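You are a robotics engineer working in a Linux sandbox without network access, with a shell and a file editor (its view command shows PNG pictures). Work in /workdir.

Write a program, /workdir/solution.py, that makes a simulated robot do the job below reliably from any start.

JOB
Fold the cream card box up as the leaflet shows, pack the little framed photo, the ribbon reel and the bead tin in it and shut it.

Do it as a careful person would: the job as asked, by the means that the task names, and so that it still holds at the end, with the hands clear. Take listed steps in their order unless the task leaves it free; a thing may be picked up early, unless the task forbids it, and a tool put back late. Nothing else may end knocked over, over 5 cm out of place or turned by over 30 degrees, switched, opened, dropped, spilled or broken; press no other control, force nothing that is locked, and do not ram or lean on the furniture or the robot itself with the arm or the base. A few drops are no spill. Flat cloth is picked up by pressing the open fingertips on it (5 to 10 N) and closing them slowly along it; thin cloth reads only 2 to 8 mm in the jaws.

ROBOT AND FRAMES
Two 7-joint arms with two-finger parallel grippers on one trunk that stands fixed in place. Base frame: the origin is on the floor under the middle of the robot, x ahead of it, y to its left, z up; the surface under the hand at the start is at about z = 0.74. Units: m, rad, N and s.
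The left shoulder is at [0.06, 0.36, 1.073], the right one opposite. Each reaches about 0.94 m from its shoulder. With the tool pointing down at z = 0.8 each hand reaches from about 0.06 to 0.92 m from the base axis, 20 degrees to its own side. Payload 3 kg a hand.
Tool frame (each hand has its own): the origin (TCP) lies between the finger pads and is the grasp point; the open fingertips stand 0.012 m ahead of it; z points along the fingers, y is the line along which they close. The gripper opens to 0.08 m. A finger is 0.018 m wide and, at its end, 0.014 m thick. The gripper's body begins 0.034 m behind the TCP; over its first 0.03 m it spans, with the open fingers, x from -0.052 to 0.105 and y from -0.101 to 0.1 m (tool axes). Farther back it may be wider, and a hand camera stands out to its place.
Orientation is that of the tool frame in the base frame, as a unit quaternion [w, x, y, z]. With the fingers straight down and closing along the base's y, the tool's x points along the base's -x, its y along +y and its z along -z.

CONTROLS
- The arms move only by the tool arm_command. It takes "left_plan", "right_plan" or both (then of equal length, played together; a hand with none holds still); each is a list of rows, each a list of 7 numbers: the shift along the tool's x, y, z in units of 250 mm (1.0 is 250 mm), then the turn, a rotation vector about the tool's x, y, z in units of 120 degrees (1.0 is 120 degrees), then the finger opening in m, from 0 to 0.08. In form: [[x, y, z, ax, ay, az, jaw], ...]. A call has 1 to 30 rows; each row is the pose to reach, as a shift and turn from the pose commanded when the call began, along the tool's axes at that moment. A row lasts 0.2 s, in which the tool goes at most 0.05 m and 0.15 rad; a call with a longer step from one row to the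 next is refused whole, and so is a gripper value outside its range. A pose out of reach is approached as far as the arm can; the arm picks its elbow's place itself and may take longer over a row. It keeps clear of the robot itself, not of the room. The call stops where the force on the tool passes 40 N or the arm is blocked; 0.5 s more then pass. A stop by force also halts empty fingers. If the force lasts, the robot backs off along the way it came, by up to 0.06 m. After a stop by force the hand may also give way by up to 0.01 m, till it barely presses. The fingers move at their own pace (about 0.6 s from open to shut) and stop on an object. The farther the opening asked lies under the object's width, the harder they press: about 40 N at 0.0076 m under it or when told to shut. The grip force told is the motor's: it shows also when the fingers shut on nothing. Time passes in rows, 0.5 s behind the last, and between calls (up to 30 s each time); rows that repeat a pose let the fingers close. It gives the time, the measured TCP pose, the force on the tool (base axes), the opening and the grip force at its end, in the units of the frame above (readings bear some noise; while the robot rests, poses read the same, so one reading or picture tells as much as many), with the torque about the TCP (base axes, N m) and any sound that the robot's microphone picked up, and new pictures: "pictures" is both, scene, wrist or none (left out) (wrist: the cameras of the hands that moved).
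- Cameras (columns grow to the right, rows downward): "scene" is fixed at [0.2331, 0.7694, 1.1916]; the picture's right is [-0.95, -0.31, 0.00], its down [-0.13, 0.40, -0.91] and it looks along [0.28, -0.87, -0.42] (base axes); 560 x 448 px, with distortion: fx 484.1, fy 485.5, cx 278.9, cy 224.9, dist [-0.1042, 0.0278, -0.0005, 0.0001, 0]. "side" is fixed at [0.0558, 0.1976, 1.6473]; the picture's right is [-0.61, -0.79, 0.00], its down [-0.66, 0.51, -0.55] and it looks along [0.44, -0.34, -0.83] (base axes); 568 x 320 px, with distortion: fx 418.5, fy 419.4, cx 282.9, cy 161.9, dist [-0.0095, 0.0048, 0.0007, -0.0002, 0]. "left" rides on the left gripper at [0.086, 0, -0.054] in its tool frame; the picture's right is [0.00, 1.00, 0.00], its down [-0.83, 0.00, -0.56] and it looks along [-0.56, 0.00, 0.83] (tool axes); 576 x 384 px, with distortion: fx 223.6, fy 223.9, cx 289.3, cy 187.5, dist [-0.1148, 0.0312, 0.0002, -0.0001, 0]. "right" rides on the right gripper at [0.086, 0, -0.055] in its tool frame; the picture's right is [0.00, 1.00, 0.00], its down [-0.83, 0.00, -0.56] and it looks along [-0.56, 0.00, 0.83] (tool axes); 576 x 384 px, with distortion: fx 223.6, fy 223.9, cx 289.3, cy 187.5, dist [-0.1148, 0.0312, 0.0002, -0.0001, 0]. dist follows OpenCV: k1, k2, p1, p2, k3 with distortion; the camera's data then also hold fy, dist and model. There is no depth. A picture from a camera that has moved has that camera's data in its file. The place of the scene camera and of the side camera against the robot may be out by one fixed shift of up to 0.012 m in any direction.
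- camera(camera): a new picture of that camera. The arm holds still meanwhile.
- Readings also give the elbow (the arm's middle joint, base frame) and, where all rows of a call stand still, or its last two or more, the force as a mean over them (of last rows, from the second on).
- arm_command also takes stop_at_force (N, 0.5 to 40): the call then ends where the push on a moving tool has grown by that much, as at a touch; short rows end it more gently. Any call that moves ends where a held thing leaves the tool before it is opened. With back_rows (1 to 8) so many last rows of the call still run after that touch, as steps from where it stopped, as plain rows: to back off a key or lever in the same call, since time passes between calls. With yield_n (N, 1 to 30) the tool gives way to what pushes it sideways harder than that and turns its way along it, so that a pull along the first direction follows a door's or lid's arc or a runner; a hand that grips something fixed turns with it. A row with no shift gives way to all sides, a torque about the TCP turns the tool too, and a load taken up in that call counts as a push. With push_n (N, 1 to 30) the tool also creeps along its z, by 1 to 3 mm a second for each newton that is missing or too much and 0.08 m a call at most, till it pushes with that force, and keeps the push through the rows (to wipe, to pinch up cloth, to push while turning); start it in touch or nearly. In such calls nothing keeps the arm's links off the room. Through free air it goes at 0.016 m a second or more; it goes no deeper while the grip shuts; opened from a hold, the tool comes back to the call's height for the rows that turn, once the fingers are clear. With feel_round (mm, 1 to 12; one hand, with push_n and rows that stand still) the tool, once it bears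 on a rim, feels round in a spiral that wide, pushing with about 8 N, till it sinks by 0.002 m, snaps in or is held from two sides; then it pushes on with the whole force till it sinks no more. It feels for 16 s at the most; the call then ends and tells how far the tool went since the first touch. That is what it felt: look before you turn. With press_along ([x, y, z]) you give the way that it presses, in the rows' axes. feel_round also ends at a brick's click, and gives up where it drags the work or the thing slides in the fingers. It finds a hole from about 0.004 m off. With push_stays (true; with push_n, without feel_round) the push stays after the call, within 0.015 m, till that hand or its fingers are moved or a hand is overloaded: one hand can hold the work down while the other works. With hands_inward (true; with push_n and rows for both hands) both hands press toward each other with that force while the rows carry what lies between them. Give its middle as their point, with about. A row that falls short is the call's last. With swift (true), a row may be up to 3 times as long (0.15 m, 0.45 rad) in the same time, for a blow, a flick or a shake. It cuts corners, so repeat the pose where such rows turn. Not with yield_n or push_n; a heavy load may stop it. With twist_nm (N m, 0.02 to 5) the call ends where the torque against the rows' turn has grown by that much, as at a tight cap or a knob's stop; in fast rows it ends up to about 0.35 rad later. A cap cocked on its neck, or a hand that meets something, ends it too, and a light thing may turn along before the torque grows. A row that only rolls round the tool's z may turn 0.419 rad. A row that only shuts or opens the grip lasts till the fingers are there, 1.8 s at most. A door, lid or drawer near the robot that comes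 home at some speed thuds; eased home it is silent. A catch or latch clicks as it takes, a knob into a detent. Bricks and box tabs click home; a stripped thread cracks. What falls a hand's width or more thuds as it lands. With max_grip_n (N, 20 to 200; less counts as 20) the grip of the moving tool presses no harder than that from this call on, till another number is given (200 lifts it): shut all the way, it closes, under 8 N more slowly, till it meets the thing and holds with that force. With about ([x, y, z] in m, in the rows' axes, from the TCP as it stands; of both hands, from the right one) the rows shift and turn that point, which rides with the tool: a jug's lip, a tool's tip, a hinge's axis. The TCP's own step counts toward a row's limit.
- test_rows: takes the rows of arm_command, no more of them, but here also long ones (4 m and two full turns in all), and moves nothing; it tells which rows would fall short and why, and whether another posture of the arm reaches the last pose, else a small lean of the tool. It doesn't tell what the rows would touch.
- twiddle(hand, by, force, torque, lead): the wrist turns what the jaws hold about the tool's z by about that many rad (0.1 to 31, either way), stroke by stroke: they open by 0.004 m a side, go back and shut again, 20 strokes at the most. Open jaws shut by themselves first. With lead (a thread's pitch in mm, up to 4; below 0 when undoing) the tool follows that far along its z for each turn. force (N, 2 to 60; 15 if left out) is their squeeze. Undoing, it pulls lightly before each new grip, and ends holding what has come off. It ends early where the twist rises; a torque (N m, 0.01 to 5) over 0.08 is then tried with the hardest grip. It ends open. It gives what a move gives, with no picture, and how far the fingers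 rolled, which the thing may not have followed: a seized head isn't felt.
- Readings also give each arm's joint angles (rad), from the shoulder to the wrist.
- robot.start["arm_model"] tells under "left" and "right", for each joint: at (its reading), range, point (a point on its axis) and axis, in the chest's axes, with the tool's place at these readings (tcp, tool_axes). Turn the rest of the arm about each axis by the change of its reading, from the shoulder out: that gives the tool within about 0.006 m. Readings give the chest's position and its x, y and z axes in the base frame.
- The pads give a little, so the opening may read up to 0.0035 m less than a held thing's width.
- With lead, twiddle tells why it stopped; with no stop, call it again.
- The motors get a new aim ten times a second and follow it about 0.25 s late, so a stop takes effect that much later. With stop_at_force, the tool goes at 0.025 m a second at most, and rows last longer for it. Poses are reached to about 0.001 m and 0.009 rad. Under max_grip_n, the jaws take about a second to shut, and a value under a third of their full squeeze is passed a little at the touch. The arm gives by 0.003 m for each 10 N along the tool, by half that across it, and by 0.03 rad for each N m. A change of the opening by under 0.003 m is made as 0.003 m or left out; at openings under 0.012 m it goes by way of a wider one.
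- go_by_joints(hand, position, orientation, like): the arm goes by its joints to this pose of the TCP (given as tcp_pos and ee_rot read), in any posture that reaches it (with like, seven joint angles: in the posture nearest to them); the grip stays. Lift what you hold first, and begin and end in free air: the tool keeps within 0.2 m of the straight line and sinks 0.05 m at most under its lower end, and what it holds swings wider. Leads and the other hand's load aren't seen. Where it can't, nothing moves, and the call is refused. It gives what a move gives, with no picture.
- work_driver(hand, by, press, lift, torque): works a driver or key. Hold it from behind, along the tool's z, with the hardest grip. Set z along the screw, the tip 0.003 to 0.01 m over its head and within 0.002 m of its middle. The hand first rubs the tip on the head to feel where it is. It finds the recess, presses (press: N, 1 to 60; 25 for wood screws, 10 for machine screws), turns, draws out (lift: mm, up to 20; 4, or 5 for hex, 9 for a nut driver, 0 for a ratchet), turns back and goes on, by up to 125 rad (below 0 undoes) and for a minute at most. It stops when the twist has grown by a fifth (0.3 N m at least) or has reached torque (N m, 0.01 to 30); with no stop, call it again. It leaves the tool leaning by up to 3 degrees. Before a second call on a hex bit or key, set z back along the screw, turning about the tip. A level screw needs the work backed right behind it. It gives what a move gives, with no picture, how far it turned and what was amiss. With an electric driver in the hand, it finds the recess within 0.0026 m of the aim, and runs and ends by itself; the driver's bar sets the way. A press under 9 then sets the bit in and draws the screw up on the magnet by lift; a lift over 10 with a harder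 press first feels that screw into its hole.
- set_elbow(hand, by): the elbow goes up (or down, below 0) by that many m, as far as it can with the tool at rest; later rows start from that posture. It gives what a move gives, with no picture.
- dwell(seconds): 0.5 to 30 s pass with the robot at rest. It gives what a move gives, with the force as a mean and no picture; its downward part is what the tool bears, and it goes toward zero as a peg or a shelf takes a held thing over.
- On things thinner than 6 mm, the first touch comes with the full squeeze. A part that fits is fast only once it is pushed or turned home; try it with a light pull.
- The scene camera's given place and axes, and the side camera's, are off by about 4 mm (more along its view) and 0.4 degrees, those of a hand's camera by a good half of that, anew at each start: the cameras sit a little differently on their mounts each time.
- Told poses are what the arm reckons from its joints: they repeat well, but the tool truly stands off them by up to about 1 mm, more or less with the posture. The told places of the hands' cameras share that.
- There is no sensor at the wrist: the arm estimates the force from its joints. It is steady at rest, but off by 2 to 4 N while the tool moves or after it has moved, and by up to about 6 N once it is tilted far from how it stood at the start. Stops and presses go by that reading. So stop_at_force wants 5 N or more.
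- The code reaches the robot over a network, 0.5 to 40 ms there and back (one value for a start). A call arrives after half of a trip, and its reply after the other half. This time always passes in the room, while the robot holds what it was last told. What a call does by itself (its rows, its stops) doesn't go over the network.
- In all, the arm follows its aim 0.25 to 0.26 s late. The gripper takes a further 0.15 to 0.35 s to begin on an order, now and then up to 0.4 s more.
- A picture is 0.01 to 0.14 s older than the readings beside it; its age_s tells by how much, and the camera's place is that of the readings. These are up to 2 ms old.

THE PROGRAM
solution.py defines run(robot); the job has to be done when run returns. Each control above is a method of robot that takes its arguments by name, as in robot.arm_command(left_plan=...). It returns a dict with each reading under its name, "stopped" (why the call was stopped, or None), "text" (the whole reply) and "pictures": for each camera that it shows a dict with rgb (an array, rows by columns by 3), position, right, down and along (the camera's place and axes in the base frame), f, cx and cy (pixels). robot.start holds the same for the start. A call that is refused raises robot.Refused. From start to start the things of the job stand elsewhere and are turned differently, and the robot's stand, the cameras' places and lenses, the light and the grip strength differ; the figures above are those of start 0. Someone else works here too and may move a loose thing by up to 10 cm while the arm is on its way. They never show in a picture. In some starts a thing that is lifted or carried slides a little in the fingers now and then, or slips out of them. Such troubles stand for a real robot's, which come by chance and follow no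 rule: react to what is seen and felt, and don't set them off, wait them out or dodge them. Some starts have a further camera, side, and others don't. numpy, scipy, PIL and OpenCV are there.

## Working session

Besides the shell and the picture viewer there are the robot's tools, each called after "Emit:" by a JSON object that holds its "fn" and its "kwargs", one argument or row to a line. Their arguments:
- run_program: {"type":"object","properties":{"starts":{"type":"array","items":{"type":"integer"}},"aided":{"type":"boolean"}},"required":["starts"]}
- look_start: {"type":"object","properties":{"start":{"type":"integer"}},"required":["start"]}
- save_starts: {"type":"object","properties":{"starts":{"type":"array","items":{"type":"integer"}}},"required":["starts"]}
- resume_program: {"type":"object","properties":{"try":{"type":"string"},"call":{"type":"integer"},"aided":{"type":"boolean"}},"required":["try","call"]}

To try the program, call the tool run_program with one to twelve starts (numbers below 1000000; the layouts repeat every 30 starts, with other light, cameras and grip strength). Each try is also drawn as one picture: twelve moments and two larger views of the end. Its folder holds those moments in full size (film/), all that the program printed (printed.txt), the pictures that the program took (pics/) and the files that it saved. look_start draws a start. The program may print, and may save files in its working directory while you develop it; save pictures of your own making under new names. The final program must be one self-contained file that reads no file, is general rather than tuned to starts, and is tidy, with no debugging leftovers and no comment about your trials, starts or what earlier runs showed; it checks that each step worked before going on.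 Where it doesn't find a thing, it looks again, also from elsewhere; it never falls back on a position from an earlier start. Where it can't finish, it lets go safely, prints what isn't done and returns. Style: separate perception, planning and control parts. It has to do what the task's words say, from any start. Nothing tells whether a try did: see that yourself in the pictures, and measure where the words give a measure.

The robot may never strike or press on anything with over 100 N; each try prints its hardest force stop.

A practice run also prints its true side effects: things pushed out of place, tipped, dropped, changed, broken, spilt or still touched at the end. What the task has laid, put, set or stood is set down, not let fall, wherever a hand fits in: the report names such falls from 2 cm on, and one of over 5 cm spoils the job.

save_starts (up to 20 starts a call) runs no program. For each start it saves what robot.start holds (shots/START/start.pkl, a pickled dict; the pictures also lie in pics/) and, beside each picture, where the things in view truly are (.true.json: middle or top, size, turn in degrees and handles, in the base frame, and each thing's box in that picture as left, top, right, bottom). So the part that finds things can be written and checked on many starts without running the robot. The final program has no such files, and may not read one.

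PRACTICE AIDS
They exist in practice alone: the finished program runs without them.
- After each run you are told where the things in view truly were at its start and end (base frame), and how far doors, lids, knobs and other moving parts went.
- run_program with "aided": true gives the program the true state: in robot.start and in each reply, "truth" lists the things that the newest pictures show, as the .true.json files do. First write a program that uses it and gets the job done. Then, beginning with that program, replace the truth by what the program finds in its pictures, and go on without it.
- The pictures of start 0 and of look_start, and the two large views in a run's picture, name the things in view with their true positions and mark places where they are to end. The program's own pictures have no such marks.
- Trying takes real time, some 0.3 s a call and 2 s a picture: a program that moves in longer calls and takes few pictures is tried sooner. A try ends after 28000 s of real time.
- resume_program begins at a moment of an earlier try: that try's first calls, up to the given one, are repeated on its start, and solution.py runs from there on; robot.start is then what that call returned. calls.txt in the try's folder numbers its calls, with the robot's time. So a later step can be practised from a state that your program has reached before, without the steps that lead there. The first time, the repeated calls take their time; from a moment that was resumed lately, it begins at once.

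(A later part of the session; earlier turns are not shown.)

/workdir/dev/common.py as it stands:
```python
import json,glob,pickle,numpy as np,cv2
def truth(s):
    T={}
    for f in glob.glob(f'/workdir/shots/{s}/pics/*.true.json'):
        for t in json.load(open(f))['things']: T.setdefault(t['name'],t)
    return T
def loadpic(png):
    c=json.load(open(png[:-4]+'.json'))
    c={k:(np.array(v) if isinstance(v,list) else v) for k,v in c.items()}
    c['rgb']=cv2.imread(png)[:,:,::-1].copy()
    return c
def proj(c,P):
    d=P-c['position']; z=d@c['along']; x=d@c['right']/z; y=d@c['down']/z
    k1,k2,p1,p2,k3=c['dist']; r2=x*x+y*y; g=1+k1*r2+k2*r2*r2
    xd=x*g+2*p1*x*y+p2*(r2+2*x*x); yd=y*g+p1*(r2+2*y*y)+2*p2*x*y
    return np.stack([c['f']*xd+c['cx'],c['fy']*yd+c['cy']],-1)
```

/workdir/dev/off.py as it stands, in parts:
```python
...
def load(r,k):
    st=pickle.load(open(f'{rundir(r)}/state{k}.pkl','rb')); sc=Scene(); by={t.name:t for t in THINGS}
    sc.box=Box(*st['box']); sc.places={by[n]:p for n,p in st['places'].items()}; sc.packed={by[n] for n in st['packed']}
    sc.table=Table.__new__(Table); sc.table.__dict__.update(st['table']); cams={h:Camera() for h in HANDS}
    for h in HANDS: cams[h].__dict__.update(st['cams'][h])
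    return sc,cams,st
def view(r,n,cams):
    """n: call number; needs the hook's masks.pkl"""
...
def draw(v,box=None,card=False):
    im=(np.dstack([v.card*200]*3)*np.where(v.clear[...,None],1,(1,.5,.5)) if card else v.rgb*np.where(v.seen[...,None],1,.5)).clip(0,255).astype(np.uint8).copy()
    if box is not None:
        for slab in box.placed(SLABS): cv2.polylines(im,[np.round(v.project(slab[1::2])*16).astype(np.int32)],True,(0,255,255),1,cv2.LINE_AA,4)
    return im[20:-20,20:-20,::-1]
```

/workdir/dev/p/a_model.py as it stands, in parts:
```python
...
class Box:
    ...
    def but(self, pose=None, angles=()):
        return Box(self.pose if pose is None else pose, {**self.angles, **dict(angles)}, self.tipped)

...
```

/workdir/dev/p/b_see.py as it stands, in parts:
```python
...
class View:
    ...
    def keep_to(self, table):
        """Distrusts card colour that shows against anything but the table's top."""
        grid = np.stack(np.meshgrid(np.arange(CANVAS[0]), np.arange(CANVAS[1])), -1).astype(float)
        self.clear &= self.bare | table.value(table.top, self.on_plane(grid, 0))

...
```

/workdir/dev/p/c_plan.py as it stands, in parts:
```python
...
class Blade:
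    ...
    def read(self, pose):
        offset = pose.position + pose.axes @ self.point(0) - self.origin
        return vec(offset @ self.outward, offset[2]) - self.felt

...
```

Emit:
{"fn": "run_program", "kwargs": {
  "starts": [0,14,7,22],
  "aided": true
}}

```text
start 0: the program ran to its end; ended at 943 s after 484 calls; force stops 0; side effects: none; picture: runs/068_start0/film.png
truly, at the start (base frame, m): cream card box middle [0.522, -0.085, 0.741], turned 4.0 degrees; little framed photo middle [0.601, 0.257, 0.748], turned -106.0 degrees; cream card box inside top [0.522, -0.084, 0.743], turned 4.0 degrees; ribbon reel middle [0.454, 0.31, 0.749], turned -71.0 degrees; bead tin middle [0.514, -0.339, 0.749], turned -103.0 degrees; cream card box right lid wing middle [0.608, 0.117, 0.741], turned to 0.0 degrees (shut 90.0, open 0.0); cream card box lid flap middle [0.503, 0.197, 0.741], turned to 0.0 degrees (shut 90.0, open 0.0); cream card box lid middle [0.509, 0.107, 0.741], turned to 0.0 degrees (shut 90.0, open 0.0); cream card box right front ear middle [0.638, -0.18, 0.741], turned to -0.0 degrees (shut 90.0, open 0.0); cream card box inner wall middle [0.532, -0.236, 0.741], turned to 0.0 degrees (shut 90.0, open 0.0); cream card box wall top middle [0.531, -0.21, 0.741], turned to -0.0 degrees (shut 90.0, open 0.0); cream card box front wall middle [0.529, -0.184, 0.741], turned to -0.0 degrees (shut 90.0, open 0.0); cream card box right back ear middle [0.624, 0.02, 0.741], turned to 0.0 degrees (shut 90.0, open 0.0); cream card box right side middle [0.631, -0.078, 0.741], turned to 0.0 degrees (shut 90.0, open 0.0); cream card box back wall middle [0.516, 0.014, 0.741], turned to -0.0 degrees (shut 90.0, open 0.0);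 cream card box left lid wing middle [0.41, 0.104, 0.741], turned to 0.0 degrees (shut 90.0, open 0.0)
truly, at the end (base frame, m): cream card box middle [0.451, -0.125, 0.741], turned 0.0 degrees; little framed photo middle [0.418, -0.14, 0.751], turned -180.0 degrees; cream card box inside top [0.451, -0.124, 0.743], turned 0.0 degrees; bead tin middle [0.488, -0.15, 0.752], turned -90.0 degrees; cream card box wall top middle [0.451, -0.199, 0.787], turned to 82.7 degrees (shut 90.0, open 0.0); cream card box front wall middle [0.451, -0.202, 0.764], turned to 89.4 degrees (shut 90.0, open 0.0); cream card box inner wall middle [0.451, -0.195, 0.765], turned to 96.3 degrees (shut 90.0, open 0.0); cream card box lid flap middle [0.451, -0.191, 0.766], turned to 85.9 degrees (shut 90.0, open 0.0); cream card box right front ear middle [0.509, -0.199, 0.764], turned to 89.6 degrees (shut 90.0, open 0.0); cream card box left front ear middle [0.393, -0.199, 0.764], turned to 89.6 degrees (shut 90.0, open 0.0); cream card box back wall middle [0.451, -0.048, 0.764], turned to 87.3 degrees (shut 90.0, open 0.0); cream card box left back ear middle [0.39, -0.052, 0.764], turned to 89.5 degrees (shut 90.0, open 0.0); cream card box right back ear middle [0.512, -0.052, 0.764], turned to 89.5 degrees (shut 90.0, open 0.0); cream card box lid middle [0.451, -0.118, 0.785], turned to 93.8 degrees (shut 90.0, open 0.0); cream card box right lid wing middle [0.532, -0.121, 0.768], turned to 93.4 degrees (shut 90.0, open 0.0); cream card box left lid wing middle [0.37, -0.121, 0.768], turned to 93.8 degrees (shut 90.0, open 0.0)
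truly, parts that move: cream card box right lid wing turns from 90 (shut) to 0 (open) degrees: 0 at the start, 0 to 158 on the way, 93.4 at the end; cream card box lid flap turns from 90 (shut) to 0 (open) degrees: 0 at the start, 0 to 101.1 on the way, 85.9 at the end; cream card box lid turns from 90 (shut) to 0 (open) degrees: 0 at the start, -0.8 to 93.8 on the way, 93.8 at the end; cream card box right front ear turns from 90 (shut) to 0 (open) degrees: -0 at the start, -27.8 to 155.9 on the way, 89.6 at the end; cream card box inner wall turns from 90 (shut) to 0 (open) degrees: 0 at the start, 0 to 105.1 on the way, 96.3 at the end; cream card box wall top turns from 90 (shut) to 0 (open) degrees: -0 at the start, -0.3 to 97.6 on the way, 82.7 at the end; cream card box front wall turns from 90 (shut) to 0 (open) degrees: -0 at the start, -0.1 to 90.7 on the way, 89.4 at the end; cream card box right back ear turns from 90 (shut) to 0 (open) degrees: 0 at the start, -27.8 to 156.2 on the way, 89.5 at the end
5) box=[524.5 -84.6   4.5] err=[ 0.5  0.4 -0.5] Ls=86 GAP 11
== 2 fold the far side (call 73)
[92 t=166 cpu=32] inspect (170, 0.82) box=[482.4 -59.8   0.4] err=[0.4 0.2 0.4]
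[115 t=216 cpu=37] inspect (176, 0.81) box=[478.7 -60.2  -0.6] err=[ 0.7 -0.2  0.4] Rs=86 GAP 12
== 3 fold the near back ear (call 113)
[134 t=259 cpu=44] inspect (184, 0.86) box=[478.3 -60.5  -0.7] err=[ 0.3 -0.5  0.3] Ls=81 LBe=92
== 4 fold the far back ear (call 132)
[153 t=301 cpu=48] inspect (192, 0.88) box=[478.2 -60.6  -0.7] err=[ 0.2 -0.6  0.3] Rs=83 RBe=92 LBe=92/92
== 5 fold the near front ear (call 151)
[172 t=343 cpu=53] inspect (204, 0.93) box=[477.9 -60.1  -0.7] err=[-0.1 -0.1  0.3] LFe=92/91
== 6 fold the far front ear (call 170)
[191 t=383 cpu=57] inspect (212, 0.96) box=[477.9 -60.   -0.7] err=[-0.1  0.   0.3] RFe=92/92 RBe=92/93
== 7 true the sides (call 189)
[211 t=415 cpu=61] inspect (212, 0.95) box=[481.3 -59.3   0.2] err=[ 0.3 -0.3  0.2] Rs=87 Ls=87
== 8 roll and lock the front wall (call 209)
   ! 229 heard: click, click
[241 t=492 cpu=67] inspect (209, 0.86) box=[479.9 -58.3   0.2] err=[-0.1  0.7  0.2] F=95/89 T=84/85 I=96/94 GAP 14
== 9 fold the back wall (call 239)
[260 t=536 cpu=71] inspect (128, 0.64) box=[481.2 -57.9   0.7] Rs=90 Ls=90 F=98/89 B=43
== 10 fold the near wing (call 258)
[280 t=565 cpu=75] inspect (127, 0.63) box=[480.8 -58.    0.5]
[299 t=596 cpu=78] inspect (108, 0.61) box=[ 452.8 -119.8   -0.1] B=43/42
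[327 t=652 cpu=82] inspect (126, 0.67) box=[ 452.1 -121.    -0.2] F=102/89 Lw=94/94
== 11 fold the far wing (call 325)
[355 t=706 cpu=86] inspect (137, 0.73) box=[ 451.5 -120.7    0.4] LBe=95/91 Rw=94/94
== 12 fold the flap (call 353)
[383 t=765 cpu=91] inspect (151, 0.79) box=[ 451.1 -120.9    0.5] F=105/89 Fl=60/59 GAP 6
== 13 set the tray down (call 381)
[401 t=799 cpu=93] inspect (231, 0.96) box=[ 450.7 -118.9    0.3] err=[0.7 2.1 0.3] RBe=95 B=40/39 Lw=97/94
== 14 pack the little framed photo (call 399)
[420 t=830 cpu=96] inspect (233, 0.97) box=[ 449.3 -120.5    0.1] err=[0.3 0.5 0.1]
== 15 pack the ribbon reel (call 418)
[439 t=860 cpu=98] inspect (233, 0.97) box=[ 449.1 -119.5   -0. ] err=[ 0.1  1.5 -0. ]
== 16 pack the bead tin (call 437)
[459 t=891 cpu=100] inspect (234, 0.99) box=[ 450.8 -122.     0.2] err=[-0.2  0.   0.2] F=108/89 Fl=63/59
== 17 shut the lid (call 457)
[484 t=943 cpu=103] inspect (232, 0.97) box=[ 451.6 -125.     0. ] err=[0.6 0.  0. ] RBe=94/90 F=112/89 B=85/87 L=93/94 Fl=89/86
The box is folded, packed and shut.

start 14: the program ran to its end; ended at 302 s after 162 calls; force stops 0; side effects: none; picture: runs/068_start14/film.png
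truly, at the start (base frame, m): cream card box middle [0.722, 0.093, 0.741], turned 143.0 degrees; little framed photo middle [0.769, 0.367, 0.748], turned -88.0 degrees; cream card box inside top [0.721, 0.091, 0.743], turned 143.0 degrees; ribbon reel middle [0.64, 0.305, 0.749], turned -92.0 degrees; bead tin middle [0.665, -0.295, 0.749], turned -57.0 degrees; cream card box right front ear middle [0.695, 0.239, 0.741], turned to -0.0 degrees (shut 90.0, open 0.0); cream card box lid flap middle [0.554, -0.135, 0.741], turned to 0.0 degrees (shut 90.0, open 0.0); cream card box right side middle [0.634, 0.158, 0.741], turned to 0.0 degrees (shut 90.0, open 0.0); cream card box lid middle [0.607, -0.063, 0.741], turned to 0.0 degrees (shut 90.0, open 0.0); cream card box left lid wing middle [0.685, -0.124, 0.741], turned to 0.0 degrees (shut 90.0, open 0.0); cream card box right lid wing middle [0.526, -0.006, 0.741], turned to 0.0 degrees (shut 90.0, open 0.0); cream card box right back ear middle [0.576, 0.078, 0.741], turned to 0.0 degrees (shut 90.0, open 0.0); cream card box back wall middle [0.663, 0.013, 0.741], turned to -0.0 degrees (shut 90.0, open 0.0); cream card box left back ear middle [0.751, -0.051, 0.741], turned to 0.0 degrees (shut 90.0, open 0.0); cream card box front wall middle [0.781, 0.172, 0.741], turned to -0.0 degrees (shut 90.0, open 0.0); cream card box wall top middle [0.796, 0.193, 0.741], turned to -0.0 degrees (shut 90.0, open 0.0)
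truly, at the end (base frame, m): cream card box middle [0.591, 0.019, 0.741], turned -180.0 degrees; little framed photo middle [0.769, 0.367, 0.748], turned -88.0 degrees; cream card box inside top [0.591, 0.017, 0.743], turned -180.0 degrees; ribbon reel middle [0.643, 0.33, 0.749], turned -92.0 degrees; bead tin middle [0.741, -0.306, 0.749], turned -49.0 degrees; cream card box inner wall middle [0.59, 0.169, 0.742], turned to -0.0 degrees (shut 90.0, open 0.0); cream card box lid middle [0.592, -0.175, 0.742], turned to -0.0 degrees (shut 90.0, open 0.0); cream card box wall top middle [0.59, 0.144, 0.742], turned to -0.0 degrees (shut 90.0, open 0.0); cream card box front wall middle [0.59, 0.118, 0.742], turned to 0.1 degrees (shut 90.0, open 0.0); cream card box right front ear middle [0.496, 0.119, 0.764], turned to -11.6 degrees (shut 90.0, open 0.0); cream card box lid flap middle [0.592, -0.264, 0.741], turned to 0.0 degrees (shut 90.0, open 0.0); cream card box left lid wing middle [0.691, -0.177, 0.742], turned to 0.2 degrees (shut 90.0, open 0.0); cream card box back wall middle [0.591, -0.081, 0.742], turned to 0.0 degrees (shut 90.0, open 0.0); cream card box right lid wing middle [0.492, -0.178, 0.742], turned to 0.2 degrees (shut 90.0, open 0.0); cream card box right back ear middle [0.498, -0.08, 0.763], turned to -11.6 degrees (shut 90.0, open 0.0); cream card box left front ear middle [0.699, 0.121, 0.742], turned to 0.0 degrees (shut 90.0, open 0.0)
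truly, parts that move: cream card box right front ear turns from 90 (shut) to 0 (open) degrees: -0 at the start, -26.3 to -0 on the way, -11.6 at the end; cream card box lid flap turns from 90 (shut) to 0 (open) degrees: 0 at the start, 0 to 0 on the way, 0 at the end; cream card box right side turns from 90 (shut) to 0 (open) degrees: 0 at the start, 0 to 145.5 on the way, 85.9 at the end; cream card box lid turns from 90 (shut) to 0 (open) degrees: 0 at the start, 0 to 0.1 on the way, -0 at the end; cream card box left lid wing turns from 90 (shut) to 0 (open) degrees: 0 at the start, 0 to 0.2 on the way, 0.2 at the end; cream card box right lid wing turns from 90 (shut) to 0 (open) degrees: 0 at the start, 0 to 0.2 on the way, 0.2 at the end; cream card box right back ear turns from 90 (shut) to 0 (open) degrees: 0 at the start, -26.3 to 0.1 on the way, -11.6 at the end; cream card box back wall turns from 90 (shut) to 0 (open) degrees: -0 at the start, -0.1 to 0.4 on the way, 0 at the end
[41 t=80 cpu=37] survey (75, 0.69) box=[723.1  91.7 143.3] err=[ 1.1 -1.3  0.3]
   edge 484.0 things {'photo': array([770.4, 363. ,  91.2]), ' reel': array([640.8, 302.6,   0.6]), 'd tin': array([ 662.2, -289.9,   34.3])} cam [array([ 0.4,  0.2,  0.3,  1. ,  2.6,  1.7, -1.2]), array([ 0.2,  0.1,  0.5, -3.6,  0.8, -0.7, -0.5])]
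== 1 fold the near side (call 39)
[59 t=112 cpu=41] inspect (123, 0.69) box=[723.6  91.9 143.1] err=[ 1.6 -1.1  0.1]
[89 t=156 cpu=46] inspect (100, 0.56) box=[723.3  92.1 143.2] err=[ 1.3 -0.9  0.2]
[112 t=209 cpu=51] inspect (107, 0.57) box=[724.3  90.1 142.3] err=[0.3 0.1 0.3] Rs=84 GAP 12
== 2 fold the far side (call 110)
[129 t=242 cpu=56] inspect (89, 0.68) box=[594.2  20.8 180.4] err=[1.2 0.8 0.4] Rs=73
   TROUBLE at 134 ['run:1492', 'carry_out:1476', 'fold_side:1305', 'hold_down:1269', 'confirm:1157']
Trying to fold the far side: the box is not in sight.
[140 t=262 cpu=60] inspect (96, 0.74) box=[594.4  20.6 180.2] err=[1.4 0.6 0.2] Rs=66
   TROUBLE at 145 ['run:1492', 'carry_out:1476', 'fold_side:1305', 'hold_down:1269', 'confirm:1157']
Trying to fold the far side: the box is not in sight.
[151 t=282 cpu=64] inspect (98, 0.75) box=[593.3  20.5 180.3] err=[1.3 0.5 0.3] Rs=63
   TROUBLE at 156 ['run:1492', 'carry_out:1476', 'fold_side:1305', 'hold_down:1269', 'confirm:1157']
Trying to fold the far side: the box is not in sight.
[162 t=302 cpu=69] inspect (82, 0.64) box=[591.4  19.5 180.4] err=[0.4 0.5 0.4] Rs=60
   TROUBLE at 162 ['<module>:74', 'run:1592', 'run:1492', 'carry_out:1483']
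Giving up: could not fold the far side. Not done: fold the far side, fold the near back ear, fold the far back ear, fold the near front ear, fold the far front ear, true the sides, roll and lock the front wall, fold the back wall, fold the near wing, fold the far wing, fold the flap, set the tray down, pack the little framed photo, pack the ribbon reel, pack the bead tin, shut the lid.

start 7: the program ran to its end; ended at 683 s after 338 calls; force stops 2, the hardest at 43 N; side effects: none; picture: runs/068_start7/film.png
truly, at the start (base frame, m): cream card box middle [0.496, 0.051, 0.741], turned -169.0 degrees; little framed photo middle [0.597, 0.273, 0.748], turned -109.0 degrees; cream card box inside top [0.497, 0.049, 0.743], turned -169.0 degrees; ribbon reel middle [0.396, 0.273, 0.749], turned -64.0 degrees; bead tin middle [0.478, -0.349, 0.749], turned -82.0 degrees; gift box leaflet middle [0.748, -0.115, 0.873], turned -84.0 degrees; cream card box left lid wing middle [0.63, -0.124, 0.741], turned to 0.0 degrees (shut 90.0, open 0.0); cream card box lid flap middle [0.548, -0.227, 0.741], turned to 0.0 degrees (shut 90.0, open 0.0); cream card box lid middle [0.532, -0.139, 0.741], turned to 0.0 degrees (shut 90.0, open 0.0); cream card box inner wall middle [0.469, 0.199, 0.741], turned to 0.0 degrees (shut 90.0, open 0.0); cream card box left back ear middle [0.622, -0.026, 0.741], turned to 0.0 degrees (shut 90.0, open 0.0); cream card box left front ear middle [0.585, 0.171, 0.741], turned to -0.0 degrees (shut 90.0, open 0.0); cream card box wall top middle [0.474, 0.174, 0.741], turned to -0.0 degrees (shut 90.0, open 0.0); cream card box back wall middle [0.515, -0.047, 0.741], turned to -0.0 degrees (shut 90.0, open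 0.0); cream card box front wall middle [0.478, 0.149, 0.741], turned to -0.0 degrees (shut 90.0, open 0.0); cream card box right lid wing middle [0.435, -0.16, 0.741], turned to 0.0 degrees (shut 90.0, open 0.0)
truly, at the end (base frame, m): cream card box middle [0.509, 0.097, 0.742], turned 180.0 degrees; little framed photo middle [0.659, 0.289, 0.748], turned -109.0 degrees; cream card box inside top [0.509, 0.095, 0.743], turned 180.0 degrees; ribbon reel middle [0.379, 0.321, 0.749], turned -65.0 degrees; bead tin middle [0.478, -0.349, 0.749], turned -82.0 degrees; cream card box inner wall middle [0.509, 0.187, 0.802], turned to 9.3 degrees (shut 90.0, open 0.0); cream card box wall top middle [0.509, 0.2, 0.78], turned to 61.9 degrees (shut 90.0, open 0.0); cream card box lid middle [0.508, -0.096, 0.741], turned to 0.0 degrees (shut 90.0, open 0.0); cream card box front wall middle [0.509, 0.188, 0.759], turned to 51.7 degrees (shut 90.0, open 0.0); cream card box right front ear middle [0.45, 0.169, 0.765], turned to 91.7 degrees (shut 90.0, open 0.0); cream card box left front ear middle [0.568, 0.169, 0.765], turned to 91.2 degrees (shut 90.0, open 0.0); cream card box lid flap middle [0.508, -0.186, 0.742], turned to 0.1 degrees (shut 90.0, open 0.0); cream card box back wall middle [0.508, -0.002, 0.742], turned to -0.0 degrees (shut 90.0, open 0.0); cream card box right lid wing middle [0.409, -0.099, 0.742], turned to 0.3 degrees (shut 90.0, open 0.0); cream card box right back ear middle [0.446, 0.024, 0.765], turned to 91.1 degrees (shut 90.0, open 0.0); cream card box left lid wing middle [0.607, -0.1, 0.742], turned to 0.3 degrees (shut 90.0, open 0.0)
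truly, parts that move: cream card box left lid wing turns from 90 (shut) to 0 (open) degrees: 0 at the start, 0 to 0.3 on the way, 0.3 at the end; cream card box lid flap turns from 90 (shut) to 0 (open) degrees: 0 at the start, 0 to 0.1 on the way, 0.1 at the end; cream card box lid turns from 90 (shut) to 0 (open) degrees: 0 at the start, 0 to 0.1 on the way, 0 at the end; cream card box inner wall turns from 90 (shut) to 0 (open) degrees: 0 at the start, 0 to 95.9 on the way, 9.3 at the end; cream card box left back ear turns from 90 (shut) to 0 (open) degrees: 0 at the start, -27.9 to 154.9 on the way, 91.2 at the end; cream card box left front ear turns from 90 (shut) to 0 (open) degrees: -0 at the start, -27.9 to 154.2 on the way, 91.2 at the end; cream card box wall top turns from 90 (shut) to 0 (open) degrees: -0 at the start, -0.3 to 101.1 on the way, 61.9 at the end; cream card box back wall turns from 90 (shut) to 0 (open) degrees: -0 at the start, -0.1 to -0 on the way, -0 at the end
81.2] err=[-1.1  0.1  0.2]
[213 t=414 cpu=72] inspect (188, 0.87) box=[509.6 100.5 180.3] err=[-0.4  0.5  0.3] Rs=87
[232 t=454 cpu=77] inspect (191, 0.88) box=[509.4 100.3 180.2] err=[-0.6  0.3  0.2] Rs=82 RFe=92/92
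== 6 fold the far front ear (call 230)
[251 t=496 cpu=81] inspect (191, 0.88) box=[509.4 100.1 180.2] err=[-0.6  0.1  0.2] LFe=92/91
== 7 true the sides (call 249)
[271 t=526 cpu=85] inspect (204, 0.89) box=[505.8  98.9 180.8] err=[-0.2  0.9 -0.2] Rs=88 Ls=88
== 8 roll and lock the front wall (call 269)
   ! 288 stopped in row 25 (left hand): the held thing left the tool; the commanded pose is now the measured one
   TROUBLE at 288 ['run:1492', 'carry_out:1476', 'roll_front:1354', 'move:996', 'move_both:991']
Trying to roll and lock the front wall: stopped in row 25 (left hand): the held thing left the tool; the commanded pose is now the measured one.
[298 t=593 cpu=89] inspect (191, 0.91) box=[506.3 104.6 179.7] err=[-0.7  0.6 -0.3] RFe=93/89 F=52/52 T=84/56 I=92/49 GAP 15
   ! 308 stopped in row 13 (left hand): the force on the tool passed its limit at 40 N (the readings are from after the stop); the commanded pose is now the measured one
   TROUBLE at 308 ['run:1492', 'carry_out:1476', 'roll_front:1353', 'move:996', 'move_both:991']
Trying to roll and lock the front wall: stopped in row 13 (left hand): the force on the tool passed its limit at 40 N (the readings are from after the stop); the commanded pose is now the measured one.
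[318 t=637 cpu=93] inspect (181, 0.89) box=[506.7 100.5 179.9] err=[-1.3  0.5 -0.1] RFe=93/92 I=96/24 GAP 11
   ! 328 stopped in row 15 (left hand): the force on the tool passed its limit at 43 N (the readings are from after the stop); the commanded pose is now the measured one
   TROUBLE at 328 ['run:1492', 'carry_out:1476', 'roll_front:1353', 'move:996', 'move_both:991']
Trying to roll and lock the front wall: stopped in row 15 (left hand): the force on the tool passed its limit at 43 N (the readings are from after the stop); the commanded pose is now the measured one.
[338 t=682 cpu=98] inspect (179, 0.86) box=[507.7  97.6 179.9] err=[-1.3  0.6 -0.1] T=84/62 I=92/9 GAP 11
   TROUBLE at 338 ['<module>:74', 'run:1592', 'run:1492', 'carry_out:1483']
Giving up: could not roll and lock the front wall. Not done: roll and lock the front wall, fold the back wall, fold the near wing, fold the far wing, fold the flap, set the tray down, pack the little framed photo, pack the ribbon reel, pack the bead tin, shut the lid.

start 22: the program ran to its end; ended at 989 s after 513 calls; force stops 1, the hardest at 40 N; side effects: none; picture: runs/068_start22/film.png
truly, at the start (base frame, m): cream card box middle [0.618, -0.02, 0.741], turned -141.0 degrees; little framed photo middle [0.707, 0.216, 0.748], turned -107.0 degrees; cream card box inside top [0.619, -0.021, 0.743], turned -141.0 degrees; ribbon reel middle [0.588, 0.208, 0.749], turned -70.0 degrees; bead tin middle [0.602, -0.366, 0.749], turned -85.0 degrees; cream card box left front ear middle [0.64, 0.128, 0.741], turned to -0.0 degrees (shut 90.0, open 0.0); cream card box inner wall middle [0.525, 0.098, 0.741], turned to 0.0 degrees (shut 90.0, open 0.0); cream card box wall top middle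 [0.54, 0.078, 0.741], turned to -0.0 degrees (shut 90.0, open 0.0); cream card box right back ear middle [0.594, -0.165, 0.741], turned to 0.0 degrees (shut 90.0, open 0.0); cream card box front wall middle [0.556, 0.058, 0.741], turned to -0.0 degrees (shut 90.0, open 0.0); cream card box right lid wing middle [0.663, -0.235, 0.741], turned to 0.0 degrees (shut 90.0, open 0.0); cream card box right side middle [0.533, -0.088, 0.741], turned to 0.0 degrees (shut 90.0, open 0.0); cream card box left side middle [0.704, 0.048, 0.741], turned to 0.0 degrees (shut 90.0, open 0.0); cream card box back wall middle [0.68, -0.097, 0.741], turned to -0.0 degrees (shut 90.0, open 0.0); cream card box lid middle [0.739, -0.171, 0.741], turned to 0.0 degrees (shut 90.0, open 0.0); cream card box right front ear middle [0.47, -0.008, 0.741], turned to -0.0 degrees (shut 90.0, open 0.0)
truly, at the end (base frame, m): cream card box middle [0.558, 0.027, 0.741], turned 179.0 degrees; little framed photo middle [0.595, 0.043, 0.751], turned -180.0 degrees; cream card box inside top [0.558, 0.026, 0.743], turned 179.0 degrees; ribbon reel middle [0.535, -0.007, 0.752], turned -97.0 degrees; bead tin middle [0.54, 0.054, 0.752], turned -90.0 degrees; cream card box wall top middle [0.558, 0.101, 0.787], turned to 85.7 degrees (shut 90.0, open 0.0); cream card box front wall middle [0.558, 0.104, 0.764], turned to 89.4 degrees (shut 90.0, open 0.0); cream card box inner wall middle [0.558, 0.097, 0.765], turned to 93.3 degrees (shut 90.0, open 0.0); cream card box lid flap middle [0.558, 0.093, 0.766], turned to 85.9 degrees (shut 90.0, open 0.0); cream card box left front ear middle [0.616, 0.1, 0.764], turned to 89.6 degrees (shut 90.0, open 0.0); cream card box right front ear middle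 [0.5, 0.101, 0.764], turned to 89.6 degrees (shut 90.0, open 0.0); cream card box back wall middle [0.557, -0.05, 0.764], turned to 87.3 degrees (shut 90.0, open 0.0); cream card box left back ear middle [0.618, -0.047, 0.764], turned to 89.3 degrees (shut 90.0, open 0.0); cream card box right back ear middle [0.496, -0.045, 0.764], turned to 89.5 degrees (shut 90.0, open 0.0); cream card box lid middle [0.557, 0.02, 0.785], turned to 93.7 degrees (shut 90.0, open 0.0); cream card box left lid wing middle [0.638, 0.022, 0.768], turned to 93.9 degrees (shut 90.0, open 0.0)
truly, parts that move: cream card box left front ear turns from 90 (shut) to 0 (open) degrees: -0 at the start, -26.8 to 160.1 on the way, 89.6 at the end; cream card box inner wall turns from 90 (shut) to 0 (open) degrees: 0 at the start, 0 to 100.6 on the way, 93.3 at the end; cream card box wall top turns from 90 (shut) to 0 (open) degrees: -0 at the start, -0.3 to 97.3 on the way, 85.7 at the end; cream card box right back ear turns from 90 (shut) to 0 (open) degrees: 0 at the start, -27.9 to 159.3 on the way, 89.5 at the end; cream card box front wall turns from 90 (shut) to 0 (open) degrees: -0 at the start, -0.1 to 90.6 on the way, 89.4 at the end; cream card box right lid wing turns from 90 (shut) to 0 (open) degrees: 0 at the start, 0 to 157.2 on the way, 93.2 at the end; cream card box right side turns from 90 (shut) to 0 (open) degrees: 0 at the start, 0 to 146.6 on the way, 89.3 at the end; cream card box left side turns from 90 (shut) to 0 (open) degrees: 0 at the start, 0 to 145.7 on the way, 89.3 at the end
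4] Ls=82 LBe=92
== 5 fold the near front ear (call 145)
[166 t=334 cpu=46] inspect (204, 0.91) box=[559.8  21.2 180.5] err=[ 0.8  0.2 -0.5] RFe=92/90 LBe=92/92
== 6 fold the far front ear (call 164)
[185 t=373 cpu=48] inspect (212, 0.96) box=[559.7  20.8 180.4] err=[ 0.7 -0.2 -0.6] LFe=92/95
== 7 true the sides (call 183)
[205 t=402 cpu=52] inspect (220, 0.92) box=[558.7  20.7 180.5] err=[ 0.7  0.7 -0.5] Rs=88 Ls=88
== 8 roll and lock the front wall (call 203)
   ! 223 heard: click, click
[235 t=477 cpu=58] inspect (210, 0.88) box=[558.   20.5 180.4] err=[ 1.  -0.5 -0.6] Rs=91 LFe=92/90 F=92/89 T=84/86 I=96/93 GAP 14
== 9 fold the back wall (call 233)
[254 t=520 cpu=62] inspect (141, 0.72) box=[557.8  21.2 180.5] Ls=91 F=89/89 B=42/42
== 10 fold the near wing (call 252)
[282 t=575 cpu=66] inspect (151, 0.76) box=[557.   22.2 181. ] Rw=93/94
== 11 fold the far wing (call 280)
[309 t=630 cpu=70] inspect (145, 0.74) box=[556.6  22.8 180.5] Lw=94/94
== 12 fold the flap (call 307)
[337 t=688 cpu=75] inspect (124, 0.64) box=[554.6  31.7 181.1] F=86/89 Fl=40/59 Lw=97/94 GAP 6
[357 t=716 cpu=78] inspect (127, 0.65) box=[555.6  26.7 180.5] Fl=53/59
[378 t=764 cpu=83] inspect (116, 0.8) box=[555.9  24.5 180.2] Fl=60/62 Lw=94/94
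== 13 set the tray down (call 376)
[396 t=797 cpu=87] inspect (279, 0.94) box=[556.   24.2 179.9] err=[ 1.  -0.8 -0.1] F=91/89 B=39/40 Lw=97/94
== 14 pack the little framed photo (call 394)
[414 t=830 cpu=90] inspect (281, 0.96) box=[559.7  24.7 179.3] err=[ 1.7 -0.3 -0.7]
== 15 pack the ribbon reel (call 412)
[434 t=860 cpu=92] inspect (280, 0.95) box=[559.4  25.1 179.4] err=[ 1.4  0.1 -0.6]
== 16 pack the bead tin (call 432)
[454 t=892 cpu=94] inspect (278, 0.94) box=[558.9  24.5 179.3] err=[ 0.9 -1.5 -0.7] T=87/86 Fl=63/62
   ! 477 stopped in row 1 (left hand): the force on the tool passed its limit at 40 N (the readings are from after the stop); the commanded pose is now the measured one
   TROUBLE at 477 ['pack:1416', 'pick:1197', 'grip:1000', 'move:996', 'move_both:991']
Trying to pack the bead tin: stopped in row 1 (left hand): the force on the tool passed its limit at 40 N (the readings are from after the stop); the commanded pose is now the measured one.
[486 t=936 cpu=97] inspect (277, 0.93) box=[558.7  24.9 179.4] err=[ 1.7 -0.1 -0.6]
== 17 shut the lid (call 484)
[513 t=989 cpu=101] inspect (208, 0.8) box=[558.6  28.2 179.2] err=[0.6 1.2 0.2] RBe=93/90 LBe=93/89 F=94/89 B=83/87 L=91/94 Fl=89/86
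The box is folded, packed and shut.
```

```bash
cd /workdir; python3 - <<'EOF'
exec(open('dev/off.py').read())
sc,cams,st=load('068_start14',2); box=sc.box.but((593,20.4,180),{('side',1):86})
V=[view('068_start14',n,cams) for n in (128,129,134)]
for v in V: v.keep_to(sc.table)
print([c.table_colour for c in cams.values()])
cv2.imwrite('out/m1.png',np.concatenate([np.concatenate([draw(v,box,c) for v in V],1) for c in (0,1)],0))
EOF
```

```text
[(np.float32(-0.005113125), np.float32(-0.09698272)), (np.float32(-0.006133795), np.float32(-0.09849763))]
```

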